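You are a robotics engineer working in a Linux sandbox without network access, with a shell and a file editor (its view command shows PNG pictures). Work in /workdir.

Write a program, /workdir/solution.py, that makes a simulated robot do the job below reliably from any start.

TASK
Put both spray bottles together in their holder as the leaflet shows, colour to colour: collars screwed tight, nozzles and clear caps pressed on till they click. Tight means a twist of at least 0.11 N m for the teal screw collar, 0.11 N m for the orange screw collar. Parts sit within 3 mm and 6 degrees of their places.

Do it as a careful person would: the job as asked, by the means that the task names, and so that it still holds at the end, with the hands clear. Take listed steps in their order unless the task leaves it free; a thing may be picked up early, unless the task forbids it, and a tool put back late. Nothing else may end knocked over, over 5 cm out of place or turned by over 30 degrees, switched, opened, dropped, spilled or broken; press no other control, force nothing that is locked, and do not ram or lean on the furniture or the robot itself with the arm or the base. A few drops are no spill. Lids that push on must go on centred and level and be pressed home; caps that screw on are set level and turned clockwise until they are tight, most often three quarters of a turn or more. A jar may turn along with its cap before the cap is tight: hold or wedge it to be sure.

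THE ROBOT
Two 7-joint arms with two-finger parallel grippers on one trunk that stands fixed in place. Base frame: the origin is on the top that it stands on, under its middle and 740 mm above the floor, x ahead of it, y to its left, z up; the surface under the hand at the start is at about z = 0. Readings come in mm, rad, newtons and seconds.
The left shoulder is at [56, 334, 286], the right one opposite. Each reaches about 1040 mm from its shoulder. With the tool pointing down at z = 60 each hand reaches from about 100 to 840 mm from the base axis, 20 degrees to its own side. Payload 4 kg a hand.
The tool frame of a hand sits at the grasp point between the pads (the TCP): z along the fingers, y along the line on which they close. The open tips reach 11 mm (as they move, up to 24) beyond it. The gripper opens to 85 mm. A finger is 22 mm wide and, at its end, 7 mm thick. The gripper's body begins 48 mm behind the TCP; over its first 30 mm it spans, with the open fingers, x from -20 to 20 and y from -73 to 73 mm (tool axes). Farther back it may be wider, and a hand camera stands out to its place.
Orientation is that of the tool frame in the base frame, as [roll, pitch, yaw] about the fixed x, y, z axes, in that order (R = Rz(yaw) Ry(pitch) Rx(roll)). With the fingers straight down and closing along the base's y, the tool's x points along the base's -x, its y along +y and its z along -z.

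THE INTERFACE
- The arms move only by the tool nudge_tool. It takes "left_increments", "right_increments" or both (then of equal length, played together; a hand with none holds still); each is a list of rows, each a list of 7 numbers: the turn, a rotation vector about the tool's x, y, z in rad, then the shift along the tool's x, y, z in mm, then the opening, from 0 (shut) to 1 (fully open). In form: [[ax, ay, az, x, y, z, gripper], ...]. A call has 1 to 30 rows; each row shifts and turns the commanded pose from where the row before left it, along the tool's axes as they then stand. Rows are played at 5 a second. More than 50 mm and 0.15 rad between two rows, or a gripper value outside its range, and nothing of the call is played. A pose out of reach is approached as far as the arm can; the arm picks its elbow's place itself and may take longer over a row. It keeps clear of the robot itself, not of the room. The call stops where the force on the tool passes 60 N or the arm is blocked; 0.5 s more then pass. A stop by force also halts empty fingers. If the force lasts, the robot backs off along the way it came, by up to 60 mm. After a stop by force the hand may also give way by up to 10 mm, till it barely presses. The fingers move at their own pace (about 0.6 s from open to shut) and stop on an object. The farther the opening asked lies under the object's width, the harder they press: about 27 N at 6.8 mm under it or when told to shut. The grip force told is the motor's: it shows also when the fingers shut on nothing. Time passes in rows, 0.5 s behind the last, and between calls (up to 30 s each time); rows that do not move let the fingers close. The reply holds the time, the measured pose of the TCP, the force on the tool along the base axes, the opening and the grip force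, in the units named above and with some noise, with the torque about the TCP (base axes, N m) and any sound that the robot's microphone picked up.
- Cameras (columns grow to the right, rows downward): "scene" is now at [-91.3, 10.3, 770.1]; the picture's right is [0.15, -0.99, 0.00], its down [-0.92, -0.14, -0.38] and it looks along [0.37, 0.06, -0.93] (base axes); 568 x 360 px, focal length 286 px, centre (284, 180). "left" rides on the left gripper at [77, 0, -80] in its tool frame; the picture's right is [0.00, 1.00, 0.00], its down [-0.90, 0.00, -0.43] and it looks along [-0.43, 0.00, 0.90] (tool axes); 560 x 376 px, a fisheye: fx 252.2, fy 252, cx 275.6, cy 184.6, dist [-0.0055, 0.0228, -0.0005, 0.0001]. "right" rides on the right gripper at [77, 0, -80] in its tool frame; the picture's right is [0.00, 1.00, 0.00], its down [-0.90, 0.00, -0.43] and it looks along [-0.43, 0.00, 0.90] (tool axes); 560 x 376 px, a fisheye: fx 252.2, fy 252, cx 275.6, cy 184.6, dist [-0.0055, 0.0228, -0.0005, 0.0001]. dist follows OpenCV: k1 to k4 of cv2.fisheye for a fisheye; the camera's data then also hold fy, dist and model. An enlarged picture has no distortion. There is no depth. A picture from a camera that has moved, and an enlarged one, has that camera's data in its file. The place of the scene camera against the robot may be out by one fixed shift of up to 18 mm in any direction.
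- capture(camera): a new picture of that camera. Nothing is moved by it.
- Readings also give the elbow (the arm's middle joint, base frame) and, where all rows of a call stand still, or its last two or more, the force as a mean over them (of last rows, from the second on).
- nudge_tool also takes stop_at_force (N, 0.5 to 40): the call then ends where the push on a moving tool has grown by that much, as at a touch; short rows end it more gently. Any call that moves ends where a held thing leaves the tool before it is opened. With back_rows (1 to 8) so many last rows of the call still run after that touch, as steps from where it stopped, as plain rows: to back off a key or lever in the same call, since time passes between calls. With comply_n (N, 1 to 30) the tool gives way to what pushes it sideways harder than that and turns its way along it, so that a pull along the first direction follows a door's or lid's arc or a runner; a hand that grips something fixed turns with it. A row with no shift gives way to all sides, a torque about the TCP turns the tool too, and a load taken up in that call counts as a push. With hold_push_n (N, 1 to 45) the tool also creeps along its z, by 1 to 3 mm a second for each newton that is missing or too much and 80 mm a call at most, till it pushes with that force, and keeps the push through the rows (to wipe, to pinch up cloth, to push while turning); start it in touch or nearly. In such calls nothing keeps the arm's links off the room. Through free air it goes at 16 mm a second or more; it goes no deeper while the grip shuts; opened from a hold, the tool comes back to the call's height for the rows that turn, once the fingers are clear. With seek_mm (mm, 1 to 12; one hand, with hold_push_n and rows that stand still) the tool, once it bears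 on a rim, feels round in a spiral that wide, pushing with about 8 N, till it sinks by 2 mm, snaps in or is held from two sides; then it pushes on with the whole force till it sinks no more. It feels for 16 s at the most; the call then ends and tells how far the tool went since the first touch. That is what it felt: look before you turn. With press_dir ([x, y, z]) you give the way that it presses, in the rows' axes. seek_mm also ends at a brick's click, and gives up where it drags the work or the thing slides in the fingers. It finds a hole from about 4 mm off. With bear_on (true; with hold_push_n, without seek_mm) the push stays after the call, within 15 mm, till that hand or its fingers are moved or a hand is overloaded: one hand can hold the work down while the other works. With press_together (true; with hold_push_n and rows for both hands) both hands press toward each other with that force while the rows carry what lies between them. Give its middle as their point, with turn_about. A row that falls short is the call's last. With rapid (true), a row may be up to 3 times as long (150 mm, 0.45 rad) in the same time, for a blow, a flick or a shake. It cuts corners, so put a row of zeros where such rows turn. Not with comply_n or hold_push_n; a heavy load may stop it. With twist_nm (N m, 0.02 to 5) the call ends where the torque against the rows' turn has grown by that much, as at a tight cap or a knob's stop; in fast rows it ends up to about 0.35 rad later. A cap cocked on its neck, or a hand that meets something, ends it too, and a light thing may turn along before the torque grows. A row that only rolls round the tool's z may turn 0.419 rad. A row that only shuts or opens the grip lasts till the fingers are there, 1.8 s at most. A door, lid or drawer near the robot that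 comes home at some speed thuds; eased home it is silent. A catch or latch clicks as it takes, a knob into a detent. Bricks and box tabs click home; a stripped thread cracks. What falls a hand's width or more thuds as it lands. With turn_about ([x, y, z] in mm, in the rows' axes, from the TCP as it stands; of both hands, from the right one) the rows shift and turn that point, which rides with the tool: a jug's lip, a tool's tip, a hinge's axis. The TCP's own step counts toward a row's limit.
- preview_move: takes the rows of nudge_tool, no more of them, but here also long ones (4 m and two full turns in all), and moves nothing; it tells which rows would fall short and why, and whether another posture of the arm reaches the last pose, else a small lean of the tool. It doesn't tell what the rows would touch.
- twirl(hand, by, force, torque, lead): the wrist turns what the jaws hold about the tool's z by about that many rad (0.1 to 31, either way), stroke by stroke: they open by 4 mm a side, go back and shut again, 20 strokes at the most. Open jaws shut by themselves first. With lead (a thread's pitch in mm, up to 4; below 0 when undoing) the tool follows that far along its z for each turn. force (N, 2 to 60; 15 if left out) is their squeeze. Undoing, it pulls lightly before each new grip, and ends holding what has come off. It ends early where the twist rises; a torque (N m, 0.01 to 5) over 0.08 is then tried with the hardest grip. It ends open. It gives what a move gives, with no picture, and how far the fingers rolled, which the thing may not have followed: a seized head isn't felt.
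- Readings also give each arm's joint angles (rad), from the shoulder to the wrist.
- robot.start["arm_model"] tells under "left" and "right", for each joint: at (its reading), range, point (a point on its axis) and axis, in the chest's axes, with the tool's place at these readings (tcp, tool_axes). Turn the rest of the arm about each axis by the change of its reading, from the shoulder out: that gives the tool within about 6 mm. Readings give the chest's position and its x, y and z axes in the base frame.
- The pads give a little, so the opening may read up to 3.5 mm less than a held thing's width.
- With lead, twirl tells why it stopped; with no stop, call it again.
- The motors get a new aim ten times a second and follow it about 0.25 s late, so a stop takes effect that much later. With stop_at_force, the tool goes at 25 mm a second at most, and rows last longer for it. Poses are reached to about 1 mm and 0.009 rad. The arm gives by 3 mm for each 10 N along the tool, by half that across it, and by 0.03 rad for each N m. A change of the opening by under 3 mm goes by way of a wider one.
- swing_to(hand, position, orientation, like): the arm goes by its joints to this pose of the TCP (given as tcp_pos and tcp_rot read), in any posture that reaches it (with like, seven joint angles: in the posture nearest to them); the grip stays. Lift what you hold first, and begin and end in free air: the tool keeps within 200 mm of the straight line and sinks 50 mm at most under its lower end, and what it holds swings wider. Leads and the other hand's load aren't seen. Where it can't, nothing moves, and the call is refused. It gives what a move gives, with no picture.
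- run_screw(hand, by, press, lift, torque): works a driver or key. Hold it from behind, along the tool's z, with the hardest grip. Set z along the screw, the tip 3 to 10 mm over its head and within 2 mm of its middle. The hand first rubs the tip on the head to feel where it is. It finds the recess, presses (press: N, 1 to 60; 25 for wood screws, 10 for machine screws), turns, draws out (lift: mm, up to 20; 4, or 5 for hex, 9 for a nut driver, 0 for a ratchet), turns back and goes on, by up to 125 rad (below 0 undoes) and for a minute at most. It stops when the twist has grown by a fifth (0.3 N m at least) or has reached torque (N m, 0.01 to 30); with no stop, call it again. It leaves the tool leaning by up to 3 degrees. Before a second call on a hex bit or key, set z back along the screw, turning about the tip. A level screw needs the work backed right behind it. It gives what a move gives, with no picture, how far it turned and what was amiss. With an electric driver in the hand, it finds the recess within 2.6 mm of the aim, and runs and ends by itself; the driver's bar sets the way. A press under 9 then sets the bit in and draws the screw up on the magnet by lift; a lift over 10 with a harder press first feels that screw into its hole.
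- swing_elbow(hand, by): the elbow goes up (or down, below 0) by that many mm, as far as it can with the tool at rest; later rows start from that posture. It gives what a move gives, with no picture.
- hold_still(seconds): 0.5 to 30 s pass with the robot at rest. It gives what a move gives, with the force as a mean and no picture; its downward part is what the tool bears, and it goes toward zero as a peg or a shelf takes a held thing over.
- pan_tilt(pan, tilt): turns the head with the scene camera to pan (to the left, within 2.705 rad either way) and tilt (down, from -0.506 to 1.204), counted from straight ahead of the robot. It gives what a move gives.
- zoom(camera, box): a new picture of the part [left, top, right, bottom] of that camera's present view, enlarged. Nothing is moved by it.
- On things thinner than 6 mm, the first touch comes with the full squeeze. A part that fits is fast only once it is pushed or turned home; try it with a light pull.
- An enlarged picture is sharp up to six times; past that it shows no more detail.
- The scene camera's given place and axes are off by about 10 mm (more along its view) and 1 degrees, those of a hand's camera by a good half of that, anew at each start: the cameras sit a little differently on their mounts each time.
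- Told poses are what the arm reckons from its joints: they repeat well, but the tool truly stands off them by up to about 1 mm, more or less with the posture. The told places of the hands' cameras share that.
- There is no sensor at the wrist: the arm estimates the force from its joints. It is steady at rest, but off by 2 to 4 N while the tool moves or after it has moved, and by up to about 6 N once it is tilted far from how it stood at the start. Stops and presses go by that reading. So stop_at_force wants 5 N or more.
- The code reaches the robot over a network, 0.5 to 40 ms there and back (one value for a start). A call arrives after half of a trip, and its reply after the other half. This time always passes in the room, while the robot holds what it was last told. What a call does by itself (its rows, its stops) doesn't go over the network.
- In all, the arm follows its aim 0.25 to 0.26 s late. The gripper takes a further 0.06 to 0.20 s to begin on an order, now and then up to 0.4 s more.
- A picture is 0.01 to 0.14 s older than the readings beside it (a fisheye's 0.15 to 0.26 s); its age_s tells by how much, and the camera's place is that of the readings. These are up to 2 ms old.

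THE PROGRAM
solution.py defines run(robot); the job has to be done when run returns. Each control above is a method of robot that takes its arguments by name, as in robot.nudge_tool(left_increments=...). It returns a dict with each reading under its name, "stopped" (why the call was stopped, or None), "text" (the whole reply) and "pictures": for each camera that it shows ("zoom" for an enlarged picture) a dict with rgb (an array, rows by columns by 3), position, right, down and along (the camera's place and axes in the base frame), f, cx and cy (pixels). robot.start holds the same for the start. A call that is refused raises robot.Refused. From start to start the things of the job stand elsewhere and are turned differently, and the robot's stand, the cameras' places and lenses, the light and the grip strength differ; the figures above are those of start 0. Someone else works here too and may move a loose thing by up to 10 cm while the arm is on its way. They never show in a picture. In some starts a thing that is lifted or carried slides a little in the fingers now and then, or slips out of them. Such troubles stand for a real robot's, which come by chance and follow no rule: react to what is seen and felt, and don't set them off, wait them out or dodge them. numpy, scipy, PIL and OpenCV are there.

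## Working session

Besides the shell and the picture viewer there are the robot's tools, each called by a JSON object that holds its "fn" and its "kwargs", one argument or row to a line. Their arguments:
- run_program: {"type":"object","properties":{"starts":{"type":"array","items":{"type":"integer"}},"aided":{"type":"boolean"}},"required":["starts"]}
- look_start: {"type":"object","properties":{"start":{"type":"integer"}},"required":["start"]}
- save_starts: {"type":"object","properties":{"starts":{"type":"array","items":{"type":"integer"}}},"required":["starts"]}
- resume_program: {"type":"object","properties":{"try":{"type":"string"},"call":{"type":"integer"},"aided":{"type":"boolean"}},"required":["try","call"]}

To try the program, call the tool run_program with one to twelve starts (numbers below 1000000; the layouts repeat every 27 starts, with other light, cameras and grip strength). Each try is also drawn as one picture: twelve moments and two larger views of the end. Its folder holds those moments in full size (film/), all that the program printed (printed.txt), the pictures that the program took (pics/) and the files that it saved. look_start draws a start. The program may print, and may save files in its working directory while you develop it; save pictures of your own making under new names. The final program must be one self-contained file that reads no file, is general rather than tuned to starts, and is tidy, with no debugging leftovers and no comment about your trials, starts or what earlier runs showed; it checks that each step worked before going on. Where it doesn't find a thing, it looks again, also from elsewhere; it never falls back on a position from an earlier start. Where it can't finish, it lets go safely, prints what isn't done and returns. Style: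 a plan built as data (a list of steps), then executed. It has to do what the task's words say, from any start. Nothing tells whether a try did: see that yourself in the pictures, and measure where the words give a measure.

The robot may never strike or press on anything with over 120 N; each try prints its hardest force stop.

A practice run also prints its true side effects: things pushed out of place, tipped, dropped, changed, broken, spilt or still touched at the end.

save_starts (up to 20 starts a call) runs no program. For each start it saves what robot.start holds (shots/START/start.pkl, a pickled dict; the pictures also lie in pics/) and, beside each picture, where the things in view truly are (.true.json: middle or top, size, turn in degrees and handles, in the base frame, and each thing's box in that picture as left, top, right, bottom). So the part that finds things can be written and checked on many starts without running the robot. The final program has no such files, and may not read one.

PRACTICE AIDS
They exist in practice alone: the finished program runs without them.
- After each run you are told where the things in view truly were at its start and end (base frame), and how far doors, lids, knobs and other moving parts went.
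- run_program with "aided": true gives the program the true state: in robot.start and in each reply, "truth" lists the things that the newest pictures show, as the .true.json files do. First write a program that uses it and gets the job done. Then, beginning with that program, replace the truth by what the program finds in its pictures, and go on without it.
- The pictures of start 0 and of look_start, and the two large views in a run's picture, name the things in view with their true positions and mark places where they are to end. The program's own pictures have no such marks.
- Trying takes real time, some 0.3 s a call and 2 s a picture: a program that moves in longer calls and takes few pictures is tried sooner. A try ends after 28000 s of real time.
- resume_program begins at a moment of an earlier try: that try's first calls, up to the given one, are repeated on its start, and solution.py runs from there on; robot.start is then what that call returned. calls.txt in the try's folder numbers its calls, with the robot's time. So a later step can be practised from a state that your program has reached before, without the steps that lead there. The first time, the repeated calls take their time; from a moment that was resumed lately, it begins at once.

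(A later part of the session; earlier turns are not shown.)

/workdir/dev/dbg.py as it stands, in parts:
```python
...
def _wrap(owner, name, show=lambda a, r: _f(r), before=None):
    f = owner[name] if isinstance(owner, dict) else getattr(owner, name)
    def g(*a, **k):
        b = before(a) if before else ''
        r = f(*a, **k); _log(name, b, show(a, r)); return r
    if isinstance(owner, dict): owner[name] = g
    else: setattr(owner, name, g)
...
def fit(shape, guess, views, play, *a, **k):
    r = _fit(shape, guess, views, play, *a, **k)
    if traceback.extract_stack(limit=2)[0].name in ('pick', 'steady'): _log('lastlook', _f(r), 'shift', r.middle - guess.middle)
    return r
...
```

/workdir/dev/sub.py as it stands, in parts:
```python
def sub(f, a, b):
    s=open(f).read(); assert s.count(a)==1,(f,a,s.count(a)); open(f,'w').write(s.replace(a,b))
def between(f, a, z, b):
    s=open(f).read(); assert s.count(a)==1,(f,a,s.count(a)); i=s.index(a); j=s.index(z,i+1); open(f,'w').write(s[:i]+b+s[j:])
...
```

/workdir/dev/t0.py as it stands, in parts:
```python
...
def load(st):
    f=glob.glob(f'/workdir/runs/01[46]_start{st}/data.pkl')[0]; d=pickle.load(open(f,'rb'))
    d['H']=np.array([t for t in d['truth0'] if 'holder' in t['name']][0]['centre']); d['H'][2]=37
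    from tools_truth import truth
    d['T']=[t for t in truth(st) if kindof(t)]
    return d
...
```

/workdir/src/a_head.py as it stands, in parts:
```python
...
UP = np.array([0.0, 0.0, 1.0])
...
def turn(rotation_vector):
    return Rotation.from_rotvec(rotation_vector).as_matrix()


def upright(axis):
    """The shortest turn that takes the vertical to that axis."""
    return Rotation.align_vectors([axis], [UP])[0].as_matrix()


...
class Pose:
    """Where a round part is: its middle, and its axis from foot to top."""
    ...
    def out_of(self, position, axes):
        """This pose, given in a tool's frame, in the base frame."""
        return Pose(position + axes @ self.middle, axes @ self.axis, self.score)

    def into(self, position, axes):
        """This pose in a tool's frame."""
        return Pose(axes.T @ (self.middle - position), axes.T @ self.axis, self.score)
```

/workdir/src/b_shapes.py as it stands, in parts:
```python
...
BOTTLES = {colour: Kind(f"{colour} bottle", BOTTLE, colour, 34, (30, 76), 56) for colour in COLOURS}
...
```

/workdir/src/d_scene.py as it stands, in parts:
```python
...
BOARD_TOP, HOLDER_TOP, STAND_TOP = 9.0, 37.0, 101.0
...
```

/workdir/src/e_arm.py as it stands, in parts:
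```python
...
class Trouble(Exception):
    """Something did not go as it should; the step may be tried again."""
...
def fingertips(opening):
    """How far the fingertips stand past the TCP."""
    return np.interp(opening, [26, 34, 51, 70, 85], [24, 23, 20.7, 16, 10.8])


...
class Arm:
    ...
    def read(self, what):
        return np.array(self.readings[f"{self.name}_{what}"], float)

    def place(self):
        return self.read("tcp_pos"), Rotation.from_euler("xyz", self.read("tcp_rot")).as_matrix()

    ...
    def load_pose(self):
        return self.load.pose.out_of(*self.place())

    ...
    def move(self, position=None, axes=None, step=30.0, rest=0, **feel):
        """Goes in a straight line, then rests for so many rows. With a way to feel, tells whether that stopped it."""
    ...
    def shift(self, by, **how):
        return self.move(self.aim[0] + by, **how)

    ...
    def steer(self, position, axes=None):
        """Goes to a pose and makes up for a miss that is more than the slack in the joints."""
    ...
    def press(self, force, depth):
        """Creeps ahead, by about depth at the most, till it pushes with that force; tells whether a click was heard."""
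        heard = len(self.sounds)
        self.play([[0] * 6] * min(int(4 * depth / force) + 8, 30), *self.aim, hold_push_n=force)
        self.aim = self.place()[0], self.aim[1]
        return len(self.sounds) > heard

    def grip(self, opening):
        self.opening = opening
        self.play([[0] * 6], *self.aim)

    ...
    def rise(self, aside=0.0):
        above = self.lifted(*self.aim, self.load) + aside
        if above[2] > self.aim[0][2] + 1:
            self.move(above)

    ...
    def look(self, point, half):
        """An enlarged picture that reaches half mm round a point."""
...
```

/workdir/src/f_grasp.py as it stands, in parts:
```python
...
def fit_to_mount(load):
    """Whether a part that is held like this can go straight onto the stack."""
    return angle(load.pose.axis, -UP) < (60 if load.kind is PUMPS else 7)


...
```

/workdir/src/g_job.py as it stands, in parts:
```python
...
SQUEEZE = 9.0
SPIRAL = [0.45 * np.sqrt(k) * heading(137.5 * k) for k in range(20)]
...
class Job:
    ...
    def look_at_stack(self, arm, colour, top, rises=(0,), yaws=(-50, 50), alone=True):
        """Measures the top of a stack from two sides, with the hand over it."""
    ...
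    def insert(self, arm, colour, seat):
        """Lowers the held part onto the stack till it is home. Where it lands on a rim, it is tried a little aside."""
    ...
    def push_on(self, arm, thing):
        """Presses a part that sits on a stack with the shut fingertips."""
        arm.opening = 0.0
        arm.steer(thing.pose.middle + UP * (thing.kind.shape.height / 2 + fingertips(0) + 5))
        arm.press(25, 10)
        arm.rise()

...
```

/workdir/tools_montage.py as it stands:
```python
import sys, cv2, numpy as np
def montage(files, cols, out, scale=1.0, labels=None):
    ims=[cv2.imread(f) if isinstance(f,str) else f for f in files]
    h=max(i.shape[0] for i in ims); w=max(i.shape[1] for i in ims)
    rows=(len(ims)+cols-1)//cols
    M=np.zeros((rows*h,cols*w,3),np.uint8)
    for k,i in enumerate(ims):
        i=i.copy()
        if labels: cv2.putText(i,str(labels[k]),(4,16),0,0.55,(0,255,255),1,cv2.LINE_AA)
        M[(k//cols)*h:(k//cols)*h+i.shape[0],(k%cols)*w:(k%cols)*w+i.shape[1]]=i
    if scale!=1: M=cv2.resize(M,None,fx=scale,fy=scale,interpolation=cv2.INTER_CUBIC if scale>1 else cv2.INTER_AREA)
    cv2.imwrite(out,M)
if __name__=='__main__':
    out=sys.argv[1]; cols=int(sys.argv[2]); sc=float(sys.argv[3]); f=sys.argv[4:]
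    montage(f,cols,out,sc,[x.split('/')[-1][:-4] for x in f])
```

```bash
cd /workdir && sed -n 1,290p src/g_job.py
```

```text
# ---------------------------------------------------------------- the job

@dataclass(frozen=True)
class Top:
    """What is to be seen on a stack: a shape, the height of its foot, and the height above which it shows."""
    shape: Shape
    foot: float
    perch: float


@dataclass(frozen=True)
class Seat:
    """How a part goes on. Its foot meets the stack at the height entry and is in place within slack of home.

    A part that fits snugly is pressed on with the force push."""
    onto: Top
    result: Top
    entry: float
    home: float
    slack: float
    push: float = 0.0
    clicks: bool = False


BARE_RING, BARE_NECK, BARE_PUMP = Top(RING, HOLDER_TOP, 0), Top(BOTTLE, 15, 60), Top(PUMP_TOP, 113, 113)
LOOSE_COLLAR, TIGHT_COLLAR, BARE_STEM = Top(COLLAR, 109, 109), Top(COLLAR, 101.5, 102.5), Top(PUMP_TOP, 113, 124.5)
IN_RING = Seat(BARE_RING, BARE_NECK, entry=HOLDER_TOP, home=15, slack=12)
IN_NECK = Seat(BARE_NECK, BARE_PUMP, entry=113, home=25, slack=12)
ON_NECK = Seat(BARE_PUMP, LOOSE_COLLAR, entry=127, home=109, slack=1.5, push=5)
ON_STEM = Seat(BARE_STEM, Top(NOZZLE, 128, 128), entry=135, home=128, slack=3, push=13, clicks=True)
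ON_COLLAR = Seat(Top(SPRAY_HEAD, 101.5, 102.5), Top(CAP, 117.5, 124), entry=141, home=117.5, slack=3, push=13, clicks=True)

SQUEEZE = 9.0
SPIRAL = [0.45 * np.sqrt(k) * heading(137.5 * k) for k in range(20)]
THREAD_LEAD = 2.8
TIGHT_TWIST = 0.16


class Job:
    def __init__(self, robot):
        self.robot = robot
        readings = dict(robot.start)
        self.arms = [Arm(robot, name, readings) for name in ("left", "right")]
        self.scene = None
        self.head_mount = np.zeros(6)
        self.failed_grasps = []
        self.disturbed = self.retrying = False

    # ---- getting about

    def travel(self, arm, position, axes, alone=True):
        """Brings a hand to the clear height over a position; the other arm makes way."""
        for other in self.arms:
            if other is not arm and alone:
                other.park()
        arm.rise()
        above = arm.lifted(position, axes, arm.load)
        arm.swing(np.r_[above[:2], max(above[2], position[2])], axes, position)

    def handiest(self, point):
        return sorted(self.arms, key=lambda arm: gap(point, arm.shoulder) + 150 * arm.parked)

    # ---- looking

    def overview(self):
        """Enlarged pictures of the whole table from the head, with both arms out of the way."""
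        for arm in self.arms:
            arm.park()
        self.robot.pan_tilt(pan=0, tilt=1.13)
        whole = View(self.robot.capture(camera="scene")["pictures"]["scene"])
        views = []
        for xs, ys in product(((40, 330), (260, 550)), ((-580, -130), (-200, 250), (180, 630))):
            pixels = whole.project(np.array(list(product(xs, ys, [10.0]))))
            box = np.r_[np.maximum(pixels.min(0), 0), np.minimum(pixels.max(0), whole.size)]
            views.append(View(self.robot.zoom(camera="scene", box=box.tolist())["pictures"]["zoom"], self.head_mount))
        return views

    def survey(self):
        """Notes where the holder and the loose parts are now."""
        views = self.overview()
        seen = find_rings(views)
        if seen and max(gap(place, self.scene.rings[colour]) for (_, place), colour in zip(seen, COLOURS)) > 6:
            self.scene.place_holder(np.array([place for _, place in seen]))
        for view in views:
            self.scene.scan(view)
        self.disturbed = False

    def get_ready(self):
        """Finds the holder, sets all three cameras right by its rings, and notes where the parts are."""
        views = self.overview()
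        seen = find_rings(views)
        rings = np.array([place for _, place in seen or self.seek_holder()])
        for arm in self.arms:
            rings = self.tune(arm, rings)
        if seen:
            sightings = [one for k, (view, place) in enumerate(seen) for one in sight(view, k, place, 5)]
            self.head_mount = calibrate(sightings, rings, 0.1)[0]
        for view in views:
            view.remount(self.head_mount)
            self.scene.scan(view)

    def seek_holder(self):
        for point in np.array(list(product((280, 400), (50, -150, 250), [300.0]))):
            arm = self.arms[point[1] < 0]
            self.travel(arm, point, tool_axes(arm.outward(point)))
            found = find_rings([arm.look(point * [1, 1, 0], 220)])
            if found:
                return found
        raise Trouble("the holder is not to be found")

    def tune(self, arm, rings):
        """Learns how a hand's camera sits on its mount by looking at the rings from three sides, far and near."""
        self.travel(arm, np.r_[rings.mean(0)[:2], 240], tool_axes(0))
        arm.opening, sightings = 3.0, []
        for height, yaws in ((240, (0, 90, 180)), (100, (180, 90, 0))):
            middle, found = rings.mean(0), []
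            for yaw in yaws:
                arm.move(np.r_[middle[:2], height], tool_axes(-arm.side * yaw))
                view = arm.look(middle, 95 if sightings else 115)
                found += [one for k in (0, 1) for one in sight(view, k, rings[k], 8 if sightings else 30)]
            if len(found) < 4:
                raise Trouble(f"the {arm.name} camera does not show the holder")
            sightings += found
            mount, rings, miss = calibrate(sightings, rings, 50)
            if miss > 0.8:
                raise Trouble(f"the pictures of the {arm.name} camera do not agree")
            arm.mount, self.scene = mount, self.scene or Scene(rings)
            self.scene.place_holder(rings)
        return rings

    def vantage(self, point):
        """An arm, a position and two turns of the tool from which to look at a point."""
        for away, rel, arm in product((0, 50, 100, 150, 200), (0, 90, -90), self.handiest(point)):
            for way in (0, 45, -45, 90, -90, 180):
                position = np.r_[point[:2], 204] + away * heading(arm.outward(point) + way)
                turns = [tool_axes(arm.outward(position) + rel + side) for side in (-35, 35)]
                if all(arm.reaches(self.scene, position, axes) for axes in turns):
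                    return arm, position, turns
        return None

    def inspect(self, lead):
        """Looks closely at a place where a part may be; gives the part if it is there or near."""
        kind, scene = lead.kind, self.scene
        vantage = self.vantage(lead.pose.middle)
        if not vantage:
            return None
        arm, position, turns = vantage
        self.travel(arm, position, turns[0])
        arm.opening = FULL_OPENING
        scene.forget(lead)
        seen = scene.scan(arm.look(lead.pose.middle * [1, 1, 0], 140), KINDS + [PUMPS] * (kind is PUMPS and not lead.perch))
        if lead.perch:
            thing = lead
        else:
            thing = min((thing for thing in seen if thing.kind is kind), default=None,
                        key=lambda thing: gap(thing.pose.middle, lead.pose.middle) - 200 * thing.merit)
        if not thing:
            return None
        scene.forget(thing)
        point, half = self.window(thing)
        views = [arm.look(point, half + 12)]
        arm.swing(arm.aim[0], turns[1])
        views.append(arm.look(point, half + 12))
        if thing.perch:
            pose = self.pinpoint(kind.shape, thing.pose, views, thing.shows)
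        else:
            pose = identify(kind, views, point, scene.ground)
        if pose.score < (0.33 if kind.tint == "pale" else 0.45):
            return None
        thing = Thing(kind, pose, 1.0, thing.perch)
        scene.note(thing)
        return thing

    @staticmethod
    def window(thing):
        """The middle of what shows of a part, and how far that reaches."""
        shape, pose = thing.kind.shape, thing.pose
        hidden = max(thing.perch - pose.middle[2] + shape.height / 2, 0) if thing.perch else 0
        return pose.middle + pose.axis * hidden / 2, np.hypot(shape.radius, (shape.height - hidden) / 2)

    @staticmethod
    def pinpoint(shape, guess, views, shows, rises=(0,), play=(2, 2, 1, 0.02, 0.02, 0.02)):
        """The pose of a part that is near a guess, or higher than that by one of the given rises."""
        guesses = [Pose(guess.middle + UP * rise, guess.axis) for rise in rises]
        guesses += [slide(shape, [guess], views[0], 6, shows)[0] for guess in guesses]
        return max((fit(shape, guess, views, play, reach=1.5, keep=shows) for guess in guesses),
                   key=lambda pose: pose.score)

    def leads(self, kind):
        """Places where a part may be: where it was seen, then where the head sees it now, then all over the table."""
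        def known(least):
            things = [thing for thing in self.scene.loose if thing.kind is kind and thing.merit > least]
            return sorted(things, key=lambda thing: -thing.merit - 0.2 * (self.scene.ground(thing.pose.middle, 60) > 0))

        if self.disturbed:
            self.survey()
        yield from known(0.28)
        self.survey()
        yield from known(0.2)
        for ahead, across in product((120, -70), (250, -250, 80, -80, 430, -430)):
            yield Thing(kind, Pose(self.scene.board.point(ahead, across, 10), UP))

    def find(self, kind):
        for lead in self.leads(kind):
            thing = self.inspect(lead)
            if thing:
                return thing
        raise Trouble(f"no {kind.name} is to be found")

    def look_at_stack(self, arm, colour, top, rises=(0,), yaws=(-50, 50), alone=True):
        """Measures the top of a stack from two sides, with the hand over it."""
        guess = top.shape.standing(self.scene.rings[colour], top.foot)
        pitch = round(lean(arm.load.pose)) if arm.load else 0
        views = []
        for rel in yaws:
            axes = tool_axes(arm.outward(guess.middle) + rel, pitch)
            if views:
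                arm.move(axes=axes)
            else:
                self.travel(arm, arm.lifted(guess.middle, axes, arm.load), axes, alone)
            point = np.r_[guess.middle[:2], max(guess.middle[2], top.perch + top.shape.height / 3 * bool(top.perch))]
            views.append(arm.look(point, top.shape.radius + top.shape.height / 4 + 10))
        play = (2, 2, 3, 0.05, 0.05, 0.05) if len(rises) > 1 else (2, 2, 1.5, 0.01, 0.01, 0.01)
        return self.pinpoint(top.shape, guess, views, lambda points: points[:, 2] > top.perch - 0.5, rises, play)

    def look_at_load(self, arm):
        """Measures how the part sits in the fingers now."""
        shape, expected = arm.load.kind.shape, arm.load_pose()
        view = arm.look(expected.middle, np.hypot(shape.radius, shape.height / 2) + 12)
        axes = arm.place()[1]

        def best(swings, play):
            guesses = [Pose(expected.middle + axes[:, 2] * slid, turn(axes[:, 1] * swung) @ expected.axis)
                       for slid, swung in product((0, 2.5, -2.5, 5, -5, 8), swings)]
            return max((fit(shape, guess, [view], [0.2, 0.2, 3, 0.003, play, 0.003], axes, reach=1.5) for guess in guesses),
                       key=lambda pose: pose.score)

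        straight, swung = best((0,), 0.006), best((0, -0.15, 0.15), 0.06)
        pose = swung if swung.score > 1.25 * straight.score else straight
        if pose.score > 0.3:
            arm.load.pose = pose.into(*arm.place())

    # ---- handling

    def pick(self, thing):
        """Grips a part after a last look, and lifts it; gives the arm that has it."""
        kind, shape = thing.kind, thing.kind.shape
        grasp = choose_grasp(self.scene, self.arms, thing, self.failed_grasps)
        if not grasp:
            raise Trouble(f"there is no room to grip the {kind.name}")
        arm = grasp.arm
        lowest = grasp.position[2] + (hand_points(grasp.opening, grasp.width) @ grasp.axes[2]).min()
        descent = thing.pose.middle[2] + shape.drop(-thing.pose.axis) + 12 - lowest
        self.travel(arm, grasp.position, grasp.axes)
        arm.opening = grasp.opening
        arm.move(grasp.position + UP * descent)
        point, half = self.window(thing)
        turns = 0.03 * (thing.pose.tilt > 5)
        pose = fit(shape, thing.pose, [arm.look(point, half + 8)], [2, 2, 0.05, 1e-4, 1e-4, turns + 1e-4],
                   keep=thing.shows)
        if pose.score < 0.6 * thing.pose.score:
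            raise Trouble(f"the {kind.name} is no longer where it was")
        self.failed_grasps.append(grasp.axes)
        position = grasp.position + (pose.middle - thing.pose.middle) * [1, 1, 0]
        arm.steer(position + UP * descent)
        if arm.move(position, step=5, stop_at_force=8):
            raise Trouble(f"the fingers met something beside the {kind.name}")
        arm.grip(grasp.width - SQUEEZE)
        held = pose.into(*arm.place())
        held.middle[1] = 0
        held.axis = unit(held.axis * ([0, 1, 0] if abs(held.axis[1]) > 0.7 else [1, 0, 1]))
        arm.load, arm.load_width = Thing(kind, held), grasp.width
        if not arm.holds():
            arm.let_go(grasp.opening - arm.read("width"))
            raise Trouble(f"the fingers missed the {kind.name}")
        self.failed_grasps.pop()
        self.scene.forget(thing)
        if thing.perch:
            arm.shift(UP * (thing.perch - pose.middle[2] + shape.height / 2 + 12), step=15)
        ends = pose.middle + np.outer([-0.5, 0.5], pose.axis) * shape.height
        arm.rise(sum(unit((pose.middle - one.shoulder) * [1, 1, 0]) * max(90 - gap(ends, one.shoulder).min(), 0)
                     for one in self.arms))
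        return arm

    def set_down(self, arm):
        """Puts the held part on a free place of the board, upright if it can; a pump goes back into a stand."""
        kind, scene = arm.load.kind, self.scene
        self.look_at_load(arm)
        position, axes, thing = choose_stand(scene, arm) or choose_resting_place(scene, self.arms, arm)
        scene.shunned.append(thing.pose.middle)
```

```bash
cd /workdir && sed -n 290,540p src/g_job.py; cat dev/t15.py; cat dev/dbg.py; cat dev/sub.py; cat dev/mkres.py
```

```text
        scene.shunned.append(thing.pose.middle)
        self.travel(arm, position, axes)
        arm.steer(position + UP * (100 if thing.perch else 12))
        arm.move(position, step=5 if thing.perch else 2, stop_at_force=6)
        if arm.place()[0][2] > position[2] + 7:
            raise Trouble(f"something is in the way of the {kind.name}")
        arm.let_go()
        scene.shunned.pop()
        scene.note(thing)
        arm.shift(UP * 20, step=10)
        arm.rise()

    def fetch(self, kind):
        """Gets a part into a hand the right way up, setting it down and gripping it anew where it has to."""
        for _ in range(5):
            arm = self.pick(self.find(kind))
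            if fit_to_mount(arm.load):
                return arm
            self.set_down(arm)
        raise Trouble(f"the {kind.name} could not be turned upright")

    def insert(self, arm, colour, seat):
        """Lowers the held part onto the stack till it is home. Where it lands on a rim, it is tried a little aside."""
        kind = arm.load.kind
        target = self.look_at_stack(arm, colour, seat.onto)
        if target.score < 0.3:
            self.disturbed = True
            raise Trouble(f"the {colour} stack is not as it should be")
        self.look_at_load(arm)
        if not fit_to_mount(arm.load):
            raise Trouble(f"the {kind.name} has turned in the fingers")
        axes = upright(arm.load_pose().axis).T @ arm.aim[1]
        foot = arm.load.pose.middle - arm.load.pose.axis * kind.shape.height / 2
        home = target.middle + UP * (seat.home - seat.onto.foot - seat.onto.shape.height / 2) - axes @ foot
        height = seat.entry - seat.home
        for aside in SPIRAL if seat.push else 2 * np.array(SPIRAL[:5]):
            arm.steer(home + aside + UP * (height + 5), axes)
            if not seat.push:
                arm.move(home + aside - UP, step=4, stop_at_force=7)
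            elif arm.press(seat.push, height + 5):
                return True
            height = arm.place()[0][2] - home[2]
            if height < seat.slack:
                return False
            arm.shift(UP * 5)
        if height > seat.entry - seat.home - 3:
            raise Trouble(f"the {kind.name} does not go on")
        arm.shift(-UP * 5, step=2, stop_at_force=6)
        return False

    def push_on(self, arm, thing):
        """Presses a part that sits on a stack with the shut fingertips."""
        arm.opening = 0.0
        arm.steer(thing.pose.middle + UP * (thing.kind.shape.height / 2 + fingertips(0) + 5))
        arm.press(25, 10)
        arm.rise()

    def find_on_stack(self, arm, colour, kind, top):
        """The part as it sits on the stack and how much too high it is, or None if it is not there."""
        for yaws in ((50, -50), (-100, 0)):
            pose = self.look_at_stack(arm, colour, top, rises=(0, 3, 7), yaws=yaws)
            if pose.score > 0.4:
                high = pose.middle[2] - top.shape.height / 2 - top.foot
                pose.middle = pose.middle - pose.axis * (kind.shape.height - top.shape.height) / 2
                return Thing(kind, pose, 3.0, top.perch, colour), high
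        return None

    def accept(self, thing, high):
        """Notes a part as built if it sits in its place, else as loose."""
        scene = self.scene
        if abs(high) > 2.2 or thing.pose.tilt > 6:
            scene.note(thing)
            return False
        scene.forget(thing)
        scene.built = [other for other in scene.built if (other.kind, other.stack) != (thing.kind, thing.stack)] + [thing]
        return True

    def settled(self, arm, colour, kind, seat, clicked=False):
        """Looks whether a part is in its place on the stack; one that has not clicked yet is pressed first."""
        found = self.find_on_stack(arm, colour, kind, seat.result)
        if found and seat.clicks and not clicked and found[0].pose.tilt < 10:
            self.push_on(arm, found[0])
            found = self.find_on_stack(arm, colour, kind, seat.result)
        return bool(found) and self.accept(*found)

    def mount(self, colour, kind, seat):
        if self.retrying and self.settled(self.handiest(self.scene.rings[colour])[0], colour, kind, seat):
            return
        arm = self.fetch(kind)
        clicked = self.insert(arm, colour, seat)
        arm.let_go()
        arm.shift(UP * 30, step=15)
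        if not self.settled(arm, colour, kind, seat, clicked):
            raise Trouble(f"the {kind.name} does not sit right on the {colour} stack")

    def centre_pump(self, colour):
        """Pinches the pump's flange together with the neck under it, from two sides, so that a collar fits over both."""
        arm = self.handiest(self.scene.rings[colour])[0]
        pump = self.look_at_stack(arm, colour, BARE_PUMP)
        if pump.score < 0.3:
            raise Trouble(f"the pump is not in the {colour} bottle")
        for rel in (50, -40):
            arm.opening = 34.0
            arm.steer(pump.middle + UP * 5, tool_axes(arm.outward(pump.middle) + rel))
            arm.grip(14.0)
            width = arm.read("width")
            arm.grip(34.0)
            if abs(width - 18.4) > 3:
                raise Trouble(f"the fingers missed the neck of the {colour} bottle")

    def steady(self, arm, colour):
        """Takes hold of a bottle from the side, low enough for the other hand to turn its collar."""
        bottle = BOTTLE.standing(self.scene.rings[colour], BARE_NECK.foot)
        options = []
        for yaw, height in product(range(15, 80, 5), (66, 70)):
            axes = tool_axes(arm.side * yaw, -60)
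            position = np.r_[bottle.middle[:2], height] - 12 * axes[:, 2]
            own = [thing for thing in self.scene.built if gap(thing.pose.middle, bottle.middle) < 20]
            room = self.scene.room(position + hand_points(54, 34) @ axes.T, 5, own)
            if room > 2 and arm.reaches(self.scene, position, axes):
                options.append((abs(yaw - 45) + height - 3 * min(room, 8), position, axes))
        if not options:
            raise Trouble(f"there is no room to hold the {colour} bottle")
        _, position, axes = min(options, key=lambda option: option[0])
        self.travel(arm, position, axes)
        arm.opening = 54.0
        arm.move(position - 55 * axes[:, 2])
        pose = fit(BOTTLE, bottle, [arm.look(bottle.middle, 60)], [1.5, 1.5, 0.5, 0.005, 0.005, 0.005],
                   keep=lambda points: (points[:, 2] > HOLDER_TOP + 3) & (points[:, 2] < 97))
        if pose.score < 0.2:
            raise Trouble(f"the {colour} bottle is not in its ring")
        if arm.move(position + (pose.middle - bottle.middle) * [1, 1, 0], step=5, stop_at_force=10):
            raise Trouble(f"the hand met something beside the {colour} bottle")
        arm.grip(BOTTLES[colour].width - SQUEEZE)

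    @staticmethod
    def stroke(arm, rows, **feel):
        """Turns the wrist clockwise (below 0: back), following the thread; tells whether the twist stopped it."""
        position, axes = arm.aim
        roll = np.copysign(ROLL, rows)
        sink = roll * THREAD_LEAD / (2 * np.pi)
        return arm.play([[0, 0, roll, 0, 0, sink]] * abs(rows), position + axes[:, 2] * sink * abs(rows),
                        axes @ turn(UP * roll * abs(rows)), **feel)

    def screw(self, arm, kind, collar):
        """Turns a collar down its thread, stroke by stroke, till it has borne the twist three times running."""
        start, outward = np.r_[collar.middle[:2], 129], arm.outward(collar.middle)
        wound = tool_axes(outward + 147)
        to_go = (collar.middle[2] - COLLAR.height / 2 - TIGHT_COLLAR.foot) / THREAD_LEAD * 2 * np.pi
        arm.opening, stops, turned = kind.width + 9, 0, np.pi
        for _ in range(14):
            if turned > 2.5:
                arm.move(axes=tool_axes(outward))
            arm.move(axes=wound)
            arm.steer(start)
            arm.grip(kind.width - SQUEEZE)
            if abs(arm.read("width") - kind.width) > 3:
                raise Trouble(f"the fingers missed the {kind.name}")
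            stops = stops + 1 if self.stroke(arm, 23, twist_nm=TIGHT_TWIST) else 0
            turned = (Rotation.from_matrix(wound.T @ arm.aim[1]).as_rotvec()[2] + 0.3) % (2 * np.pi) - 0.3
            to_go -= turned
            if stops >= 3 and to_go > 3:
                self.stroke(arm, -3)
            arm.grip(kind.width + 9)
            if stops >= 3 and to_go <= 3:
                return
        raise Trouble(f"the {kind.name} does not get tight")

    def tighten(self, colour):
        """One hand holds the bottle while the other screws its collar down."""
        kind = COLLARS[colour]
        holder, screwer = self.arms[::1 if (self.scene.rings[colour] - self.scene.holder.origin)[1] > 0 else -1]
        self.steady(holder, colour)
        try:
            yaws = (-holder.side * 60, -holder.side * 140)
            collar = self.look_at_stack(screwer, colour, LOOSE_COLLAR, rises=(0, -3.5, -7), yaws=yaws, alone=False)
            if collar.score < 0.3:
                raise Trouble(f"the {kind.name} is not on its bottle")
            self.screw(screwer, kind, collar)
        finally:
            screwer.grip(kind.width + 9)
            screwer.rise()
            holder.grip(54.0)
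            holder.shift(-55 * holder.aim[1][:, 2], step=15)
            screwer.park()
        found = self.find_on_stack(holder, colour, kind, TIGHT_COLLAR)
        if not found or found[1] > 1.5 or not self.accept(*found):
            raise Trouble(f"the {kind.name} is not down on its bottle")

    # ---- when something has gone wrong

    def free_hands(self):
        """Leaves both hands empty and lifted, with whatever they held put down."""
        for arm in sorted(self.arms, key=lambda arm: -arm.aim[0][2]):
            if arm.load and not arm.holds():
                arm.load, self.disturbed = None, True
            if arm.load:
                arm.rise()
                self.set_down(arm)
            elif arm.read("grip_force") > 5:
                arm.let_go(17)
            arm.rise()


@dataclass(frozen=True)
class Step:
    text: str
    action: object
    colour: str
    arguments: tuple = ()


PLAN = [
    *(Step(f"stand the {c} bottle in the {c} ring", Job.mount, c, (BOTTLES[c], IN_RING)) for c in COLOURS),
    *(step for c in COLOURS for step in (
        Step(f"put a pump into the {c} bottle", Job.mount, c, (PUMPS, IN_NECK)),
        Step(f"centre the pump on the {c} bottle", Job.centre_pump, c))),
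    *(step for c in COLOURS for step in (
        Step(f"set the {c} collar on the {c} bottle", Job.mount, c, (COLLARS[c], ON_NECK)),
        Step(f"screw the {c} collar tight", Job.tighten, c))),
    *(Step(f"press a nozzle onto the {c} bottle", Job.mount, c, (NOZZLES, ON_STEM)) for c in COLOURS),
    *(Step(f"press a cap onto the {c} bottle", Job.mount, c, (CAPS, ON_COLLAR)) for c in COLOURS),
]


def attempt(job, text, action, tries=5):
    """Does one thing, anew after each trouble; tells whether it got done."""
    job.failed_grasps.clear()
    for count in range(tries):
        job.retrying = count > 0
        try:
            job.free_hands()
            action()
            return True
        except (Trouble, job.robot.Refused) as trouble:
            print(f"{text}: {trouble}")
    return False


def run(robot):
    job = Job(robot)
    ready = attempt(job, "find the holder and the parts", job.get_ready, tries=3)
    undone = []
    for step in PLAN:
        blocked = not ready or any(earlier.colour == step.colour for earlier in undone)
        if blocked or not attempt(job, step.text, lambda: step.action(job, step.colour, *step.arguments)):
            undone.append(step)
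    attempt(job, "clear the hands", lambda: [arm.park() for arm in job.arms])
    print("Not done: " + "; ".join(step.text for step in undone) if undone else "Both spray bottles are put together.")
exec(open('dev/t14.py').read())
def in_hand(shape, held, width, position, axes, view):
    tips = fingertips(width)
    def shows(points):
        x, y, z = ((points - position) @ axes).T
        return (np.abs(y) < width / 2 - 0.6) | (z - 1.3 * (11 - x) > tips)
    pivot = held.middle + held.axis * ((UP * (tips - 6) - held.middle) @ held.axis)
    def best(swings):
        poses = []
        for slid, swung in product((0, 2.5, -2.5, 5, -5, 8), swings):
            turned = turn([0, swung, 0])
            guess = Pose(pivot + UP * slid + turned @ (held.middle - pivot), turned @ held.axis).out_of(position, axes)
            loose = 0.03 if swung else 0.006
            poses.append(fit(shape, guess, [view], [0.2 + 15 * loose, 0.4, 2, 0.012, loose, 0.006], axes, 1.5, shows))
        return max(poses, key=lambda pose: pose.score - 0.008*abs((pose.into(position,axes).middle-held.middle)[2]))
    return best((0,)), best([s for s in np.arange(-0.5,0.51,0.1) if abs(s)>0.01])
for run,n,kind,held,pos,R,v,t in cases(sys.argv[1]):
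    if len(sys.argv)>2 and int(run)%2!=int(sys.argv[2]): continue
    a,b=in_hand(kind.shape,held,kind.width if abs(held.axis[1])<0.7 else kind.shape.height,pos,R,v); e=held.out_of(pos,R)
    if t is None: continue
    print(run,n,kind.name[-6:],'true dz%+.1f t%s(%.0f)'%(e.middle[2]-t[0][2],t[1],e.tilt),'| dz%+.1f s%.2f'%(e.middle[2]-a.middle[2],a.score),'| t%.0f s%.2f'%(b.tilt,b.score))


# ======== development logging (not part of the final program)
import sys, builtins, time, pickle, traceback, os
np.set_printoptions(precision=2, suppress=True, linewidth=200)
_LOG = open('log.txt', 'w'); _S = {'t': 0, 'n': 0, 'truth': {}, 'pic': 0, 'real': time.time(), 'looks': []}
def _log(*a): builtins.print('%6.1f #%d' % (_S['t'], _S['n']), *a, file=_LOG, flush=True)
def print(*a): builtins.print(*[str(x)[:110] for x in a]); _log('PRINT', *a)
def _f(x):
    if isinstance(x, Pose): return 'Pose(%s t%.1f h%.0f s%.2f)' % (x.middle, x.tilt, np.degrees(np.arctan2(x.axis[1], x.axis[0])), x.score)
    if isinstance(x, Thing): return '%s %s m%.2f' % (x.kind.name, _f(x.pose), x.merit)
    if isinstance(x, Arm): return x.name
    if isinstance(x, Kind): return x.name
    if isinstance(x, Top): return 'Top%.1f' % (x.foot + x.shape.height / 2)
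    if isinstance(x, Grasp): return 'Grasp(%s %s x%s z%s o%.0f c%.0f)' % (x.arm.name, x.position, x.axes[:, 0], x.axes[:, 2], x.opening, x.cost)
    if isinstance(x, (Seat, Job, Scene, View, Shape)): return ''
    if isinstance(x, (list, tuple)): return '[' + ' '.join(_f(y) for y in x) + ']'
    return str(x).replace('\n', '')
def _tr(name):
    w = name.split()[-1]
    return ' '.join('T(%s t%s)' % (t['centre'], t.get('tilt')) for t in _S['last'] if w in t['name'] and 'holder' not in t['name'] and 'leaflet' not in t['name'])
def _wrap(owner, name, show=lambda a, r: _f(r), before=None):
    f = owner[name] if isinstance(owner, dict) else getattr(owner, name)
    def g(*a, **k):
        b = before(a) if before else ''
        r = f(*a, **k); _log(name, b, show(a, r)); return r
    if isinstance(owner, dict): owner[name] = g
    else: setattr(owner, name, g)
_wrap(Job, 'inspect', lambda a, r: _f(r) + ' ' + _tr(a[1].kind.name), lambda a: _f(a[1]) + ' ->')
_wrap(Job, 'look_at_stack', lambda a, r: ' '.join(map(_f, a[1:4])) + ' ' + _f(r) + ' ' + ' '.join(_tr(n) for n in ('bottle', 'tube', 'collar', 'nozzle', 'cap')))
_wrap(Job, 'look_at_load', lambda a, r: _f(a[1].load.pose) + ' world ' + _f(a[1].load_pose()) + _tr(a[1].load.kind.name.replace('pump', 'tube')), lambda a: _f(a[1].load.pose) + ' ->')
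_wrap(Job, 'insert'); _wrap(Job, 'push_on'); _wrap(Job, 'tune', lambda a, r: _f([a[1].mount, r]))
_wrap(Job, 'survey', lambda a, r: _f(a[0].scene.loose)); _wrap(Job, 'get_ready', lambda a, r: _f(a[0].scene.loose))
_wrap(globals(), 'choose_grasp'); _wrap(globals(), 'choose_resting_place', lambda a, r: _f([r[0], r[1][:, 2], r[2]]))
_fit = fit
def fit(shape, guess, views, play, *a, **k):
    r = _fit(shape, guess, views, play, *a, **k)
    if traceback.extract_stack(limit=2)[0].name in ('pick', 'steady'): _log('lastlook', _f(r), 'shift', r.middle - guess.middle)
    return r
_pin = Job.pinpoint
def _pinpoint(shape, guess, views, shows, *a, **k):
    r = _pin(shape, guess, views, shows, *a, **k)
    fr = sys._getframe(3)
    if False:
        top = fr.f_locals['seat'].result
        q = _pin(top.shape, top.shape.standing(guess.middle, top.foot), views, lambda p: p[:, 2] > top.perch - .5, (0, 3, 7), (2, 2, 3, .05, .05, .05))
        _log('absent', _f(top), _f(q))
    return r
Job.pinpoint = staticmethod(_pinpoint)
_cal = calibrate
def calibrate(*a):
    r = _cal(*a); _log('calibrate', len(a[0]), r[0][:3], r[0][3:] * 1000, 'miss %.2f' % r[2]); return r
_attempt = attempt
def attempt(job, text, action, tries=5):
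    _log('=== STEP', text, 'real %.0f' % (time.time() - _S['real']))
    if os.environ.get('X') is None and job.scene: pickle.dump((text, job.head_mount, [a.mount for a in job.arms], np.array(list(job.scene.rings.values())), [(t.kind.name, t.pose.middle, t.pose.axis, t.merit, t.perch) for t in job.scene.loose], [(t.kind.name, t.pose.middle, t.pose.axis, t.merit, t.perch, t.stack) for t in job.scene.built]), open('state_%d.pkl' % _S['n'], 'wb'))
    return _attempt(job, text, action, tries)
class _Robot:
    def __init__(s, robot): s.r = robot; s.start = robot.start; s.Refused = robot.Refused
    def __getattr__(s, name):
        def f(**k):
            _S['n'] += 1
            r = getattr(s.r, name)(**k); _S['t'] = r.get('time_s', _S['t']); _S['last'] = r.get('truth', [])
            for t in _S['last']:
                seen = _S['truth'].setdefault(t['name'], []); c = np.array(t['centre'])
                if c[2] < 60 and all(np.linalg.norm(c - o) > 4 for o in seen):
                    if _S['n'] > 12: _log('NEWPOS', t['name'], c, t.get('tilt'), t.get('yaw'))
                    seen.append(c)
            extra = [l[:200] for l in r['text'].split('\n') if l and not l.startswith(('hardest press', 'stops so far', 'time_s', 'left_', 'right_', 'chest', 'head pan', 'left joints', 'right joints'))]
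            h = k.get('hand') or ('left' if 'left_increments' in k else 'right')
            if name == 'zoom':
                z = r['pictures']['zoom']; _S['looks'].append((_S['n'], k['camera'], {q: v for q, v in z.items() if q != 'rgb'}))
            if name in ('nudge_tool', 'swing_to'):
                print_e = open('elbow.txt', 'a'); builtins.print(_S['n'], name[:5], h, np.array(r[h + '_tcp_pos']), np.array(r[h + '_tcp_rot']), 'E', np.array(r[h + '_elbow']), 'J', np.array(r[h + '_joint angles']), file=print_e); print_e.close()
                rows = k.get(h + '_increments', [[0]]); key = (h, 'w')
                if extra or len(k) > 1 and name == 'nudge_tool' or (len(rows) == 1 and name == 'nudge_tool' and _S.get(key) != rows[0][-1]):
                    _log('  ', h, np.array(r[h + '_tcp_pos']), 'F', r[h + '_wrist_force'], 'w', r[h + '_width'], 'g', r[h + '_grip_force'], {q: v for q, v in k.items() if 'incr' not in q and name == 'nudge_tool'} or '', extra or '')
                if name == 'nudge_tool': _S[key] = rows[0][-1]
            return r
        return f
_run = run
def run(robot):
    try: _run(_Robot(robot))
    finally:
        _log('END real %.0f' % (time.time() - _S['real'])); pickle.dump(_S['looks'], open('looks.pkl', 'wb'))
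def sub(f, a, b):
    s=open(f).read(); assert s.count(a)==1,(f,a,s.count(a)); open(f,'w').write(s.replace(a,b))
def between(f, a, z, b):
    s=open(f).read(); assert s.count(a)==1,(f,a,s.count(a)); i=s.index(a); j=s.index(z,i+1); open(f,'w').write(s[:i]+b+s[j:])
A,B,C,D,E,F,G=['/workdir/src/'+n+'.py' for n in 'a_head b_shapes c_vision d_scene e_arm f_grasp g_job'.split()]
# mkres.py RUN CALL [dev files]: builds a solution that goes on from the step that began at that call
import sys,pickle,subprocess,numpy as np
run,n=sys.argv[1:3]; st=pickle.load(open(f'/workdir/runs/{run}/state_{n}.pkl','rb'))
def L(x):
    if isinstance(x,np.ndarray): return x.tolist()
    if isinstance(x,(list,tuple)): return [L(y) for y in x]
    if isinstance(x,np.generic): return x.item()
    return x
open('/workdir/tmp/res.py','w').write('''
_ST = %r
_Job_init = Job.__init__
def _init(job, robot):
    _Job_init(job, robot); _S['n'] = %s
    K = {k.name: k for k in KINDS + [PUMPS]}
    job.head_mount = np.array(_ST[1])
    for a, m in zip(job.arms, _ST[2]): a.mount = np.array(m)
    job.scene = Scene(np.array(_ST[3]))
    job.scene.loose, job.scene.built = ([Thing(K[t[0]], Pose(np.array(t[1]), np.array(t[2])), *t[3:]) for t in l] for l in _ST[4:6])
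Job.__init__ = _init
Job.get_ready = lambda job: None
PLAN = PLAN[[s.text for s in PLAN].index(_ST[0]):]
''' % (L(st),n))
subprocess.run(['/workdir/build.sh','dev/dbg.py','tmp/res.py']+sys.argv[3:])
```

```bash
cd /workdir && python3 - <<'EOF'
exec(open('dev/sub.py').read())
between(G,'    def look_at_load(self, arm):','    # ---- handling','''    @staticmethod
    def look_at_load(arm):
        """Measures how the part sits in the fingers now: it may have slid along them or swung between the pads."""
        shape, held, tips = arm.load.kind.shape, arm.load.pose, fingertips(arm.load_width)
        view = arm.look(arm.load_pose().middle, np.hypot(shape.radius, shape.height / 2) + 12)
        position, axes = arm.place()
        pivot = held.middle + held.axis * ((UP * (tips - 6) - held.middle) @ held.axis)

        def shows(points):
            x, y, z = ((points - position) @ axes).T
            return (np.abs(y) < arm.load_width / 2 - 0.6) | (z - 1.3 * (11 - x) > tips)

        def best(swings, loose):
            poses = []
            for slid, swung in product((0, 2.5, -2.5, 5, -5, 8), swings):
                turned = turn([0, swung, 0])
                guess = Pose(pivot + UP * slid + turned @ (held.middle - pivot), turned @ held.axis)
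                play = [0.2 + 15 * loose, 0.4, 2, 0.012, loose, 0.006]
                poses.append(fit(shape, guess.out_of(position, axes), [view], play, axes, 1.5, shows).into(position, axes))
            return max(poses, key=lambda pose: pose.score - 0.008 * abs(pose.middle[2] - held.middle[2]))

        pose = best([0], 0.006)
        if pose.score < 0.4:
            swung = best(np.outer([-1, 1], np.arange(0.1, 0.75, 0.1)).ravel(), 0.03)
            pose = swung if swung.score > max(0.5, 1.6 * pose.score) else pose
        if pose.score > 0.3:
            arm.load.pose = pose

''')
between(G,'    def insert(self, arm, colour, seat):','    def push_on(','''    def line_up(self, arm, colour, seat):
        """The pose of the tool at which the held part will be home on the stack."""
        target = self.look_at_stack(arm, colour, seat.onto)
        if target.score < 0.3:
            self.disturbed = True
            raise Trouble(f"the {colour} stack is not as it should be")
        self.look_at_load(arm)
        kind, held = arm.load.kind, arm.load.pose
        if not fit_to_mount(arm.load):
            raise Trouble(f"the {kind.name} has turned in the fingers")
        axes = upright(arm.load_pose().axis).T @ arm.aim[1]
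        foot = held.middle - held.axis * kind.shape.height / 2
        return target.middle + UP * (seat.home - seat.onto.foot - seat.onto.shape.height / 2) - axes @ foot, axes

    def lower_in(self, arm, colour, seat):
        """Lowers the held part into its hole. Where it meets something on the way, it is lined up anew."""
        for aside in 2 * np.array(SPIRAL[:4]):
            home, axes = self.line_up(arm, colour, seat)
            arm.steer(home + aside + UP * (seat.entry - seat.home + 5), axes)
            arm.move(home + aside - UP, step=4, stop_at_force=7)
            if arm.place()[0][2] - home[2] < seat.slack:
                return
            arm.rise()
        raise Trouble(f"the {arm.load.kind.name} does not go in")

    def press_on(self, arm, colour, seat):
        """Presses the held part onto the stack, a little aside where it lands on a rim; tells whether it clicked."""
        home, axes = self.line_up(arm, colour, seat)
        height = seat.entry - seat.home
        for aside in SPIRAL:
            arm.steer(home + aside + UP * (height + 5), axes)
            if arm.press(seat.push, height + 5):
                return True
            height = arm.place()[0][2] - home[2]
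            if height < seat.slack:
                return False
            arm.shift(UP * 5)
        if height > seat.entry - seat.home - 3:
            raise Trouble(f"the {arm.load.kind.name} does not go on")
        arm.shift(-UP * 5, step=2, stop_at_force=6)
        return False

''')
sub(G,'        clicked = self.insert(arm, colour, seat)\n','        clicked = (self.press_on if seat.push else self.lower_in)(arm, colour, seat)\n')
sub(G,'entry=HOLDER_TOP, home=15, slack=12)','entry=HOLDER_TOP, home=15, slack=10)')
sub(G,'entry=113, home=25, slack=12)','entry=113, home=25, slack=8)')
sub(G,'home=109, slack=1.5, push=5)','home=109, slack=2.6, push=5)')
sub(G,'''        if pose.score < 0.2:
            raise Trouble(f"the {colour} bottle is not in its ring")
        if arm.move(position + (pose.middle - bottle.middle) * [1, 1, 0], step=5, stop_at_force=10):
            raise Trouble(f"the hand met something beside the {colour} bottle")
        arm.grip(BOTTLES[colour].width - SQUEEZE)
''','''        if arm.move(position + (pose.middle - bottle.middle) * [1, 1, 0], step=5, stop_at_force=10):
            raise Trouble(f"the hand met something beside the {colour} bottle")
        arm.grip(BOTTLES[colour].width - SQUEEZE)
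        if abs(arm.read("width") - BOTTLES[colour].width) > 4:
            raise Trouble(f"the fingers missed the {colour} bottle")
''')
sub('dev/dbg.py',"_wrap(Job, 'insert'); ","_wrap(Job, 'press_on'); _wrap(Job, 'lower_in'); ")
sub(G,'    @staticmethod\n    def look_at_load(arm):','    def look_at_load(self, arm):')
EOF
ls runs | tail -20; ls runs/032_start38 runs/032_start38/pics | head -50; cat lg.sh dev/pics.py dev/t0.py
```

```text
022_start8
023_start3
024_start3
025_start3
026_start3
027_start7
028_start7
029_start3
029_start5
029_start7
030_start3
031_start3
032_start27
032_start30
032_start37
032_start38
032_start40
032_start41
032_start44
032_start50
runs/032_start38:
calls.txt
elbow.txt
film
film.png
log.txt
looks.pkl
pics
printed.txt
solution.py
state_137.pkl
state_172.pkl
state_275.pkl
state_290.pkl
state_50.pkl
state_593.pkl
state_671.pkl
state_735.pkl
state_770.pkl
state_806.pkl

runs/032_start38/pics:
000_left.json
000_left.png
000_right.json
000_right.png
000_scene.json
000_scene.png
006_scene.json
006_scene.png
007_zoom.json
007_zoom.png
008_zoom.json
008_zoom.png
009_zoom.json
009_zoom.png
010_zoom.json
010_zoom.png
011_zoom.json
011_zoom.png
012_zoom.json
012_zoom.png
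017_zoom.json
017_zoom.png
021_zoom.json
021_zoom.png
024_zoom.json
024_zoom.png
028_zoom.json
028_zoom.png
#!/bin/bash
# compact log: lg.sh RUN from to
sed -E 's/ ?T\(\[[^)]*\)//g; s/Pose//g; s/ +/ /g; s/\[ /[/g; s/ \]/]/g; s/the force on the tool changed by as much as was asked.*/FORCE/; s/stop_at_force/saf/' /workdir/runs/$1/log.txt | sed -n "${2:-1},${3:-9999}p" | cut -c1-${4:-190}
# pics.py RUN size n1 n2 ...: montage of the zoom pictures of those calls
exec(open('/workdir/dev/t0.py').read())
run='/workdir/runs/'+sys.argv[1]; S=int(sys.argv[2]); have=[l[0] for l in runlooks(run)]; ims=[]
for n in map(int,sys.argv[3:]):
    n=min(have,key=lambda h:abs(h-n)); im=runview(run,n).rgb[:,:,::-1]; im=cv2.resize(im,(S,S),interpolation=cv2.INTER_AREA); im=(255*(im/255.)**0.75).astype(np.uint8)
    cv2.putText(im,str(n),(3,14),0,0.5,(0,255,255),1,cv2.LINE_AA); ims.append(im)
c=min(len(ims),1300//S); ims+=[ims[0]*0]*(-len(ims)%c)
cv2.imwrite('/workdir/tmp/m.png',np.vstack([np.hstack(ims[i:i+c]) for i in range(0,len(ims),c)]))
import pickle,sys,time,glob
sys.path.insert(0,'/workdir')
from tools_montage import montage
for f in sorted(glob.glob('/workdir/src/[a-y]_*.py')): exec(compile(open(f).read(),f,'exec'))
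np.set_printoptions(precision=2,suppress=True,linewidth=170)
def overlay(view,shape,pose,keep=None,crop=True,size=400,txt=''):
    _,px,n=view.trace(shape,pose,keep); c=view.project(pose.middle); h=max(np.hypot(shape.height/2,shape.radius)*1.15*view.scale(pose.middle),10) if crop else view.size[0]/2
    if crop and len(px): c=(px.min(0)+px.max(0))/2; h=(px.max(0)-px.min(0)).max()*0.62
    if not crop: c=view.size/2
    k=size/2/h; M=np.c_[np.eye(2)*k,size/2-k*c]; im=cv2.warpAffine(view.rgb[:,:,::-1].copy(),M,(size,size),flags=cv2.INTER_CUBIC)
    im=(255*(im/255.)**0.7).astype(np.uint8)
    for p in px@M[:,:2].T+M[:,2]: cv2.circle(im,tuple(int(v) for v in p*16),14,(255,0,255),-1,cv2.LINE_AA,4)
    cv2.putText(im,txt,(3,14),0,0.5,(0,255,255),1,cv2.LINE_AA)
    return im
SH={'bottle':BOTTLE,'tube':PUMP_TOP,'collar':COLLAR,'nozzle':NOZZLE,'cap':CAP}
SH['tube']=PUMP_TOP
def kindof(t):
    n=t['name'].split(); 
    return {'bottle':n[0]+' bottle','collar':n[0]+' collar','cap':'cap','nozzle':'nozzle'}.get(n[-1]) if 'holder' not in t['name'] else None
def load(st):
    f=glob.glob(f'/workdir/runs/01[46]_start{st}/data.pkl')[0]; d=pickle.load(open(f,'rb'))
    d['H']=np.array([t for t in d['truth0'] if 'holder' in t['name']][0]['centre']); d['H'][2]=37
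    from tools_truth import truth
    d['T']=[t for t in truth(st) if kindof(t)]
    return d
import json
def runview(run,n,mount=np.zeros(6)):
    """the zoom picture of my call number n in a run folder"""
    L=pickle.load(open(f'{run}/looks.pkl','rb')); F=sorted(glob.glob(f'{run}/pics/*_zoom.png'),key=lambda f:int(f.split('/')[-1].split('_')[0]))
    k=[l[0] for l in L].index(n); p=dict(L[k][2]); p['rgb']=cv2.imread(F[k])[:,:,::-1].copy(); return View(p,mount)
def runlooks(run): return [(l[0],l[1]) for l in pickle.load(open(f'{run}/looks.pkl','rb'))]
```

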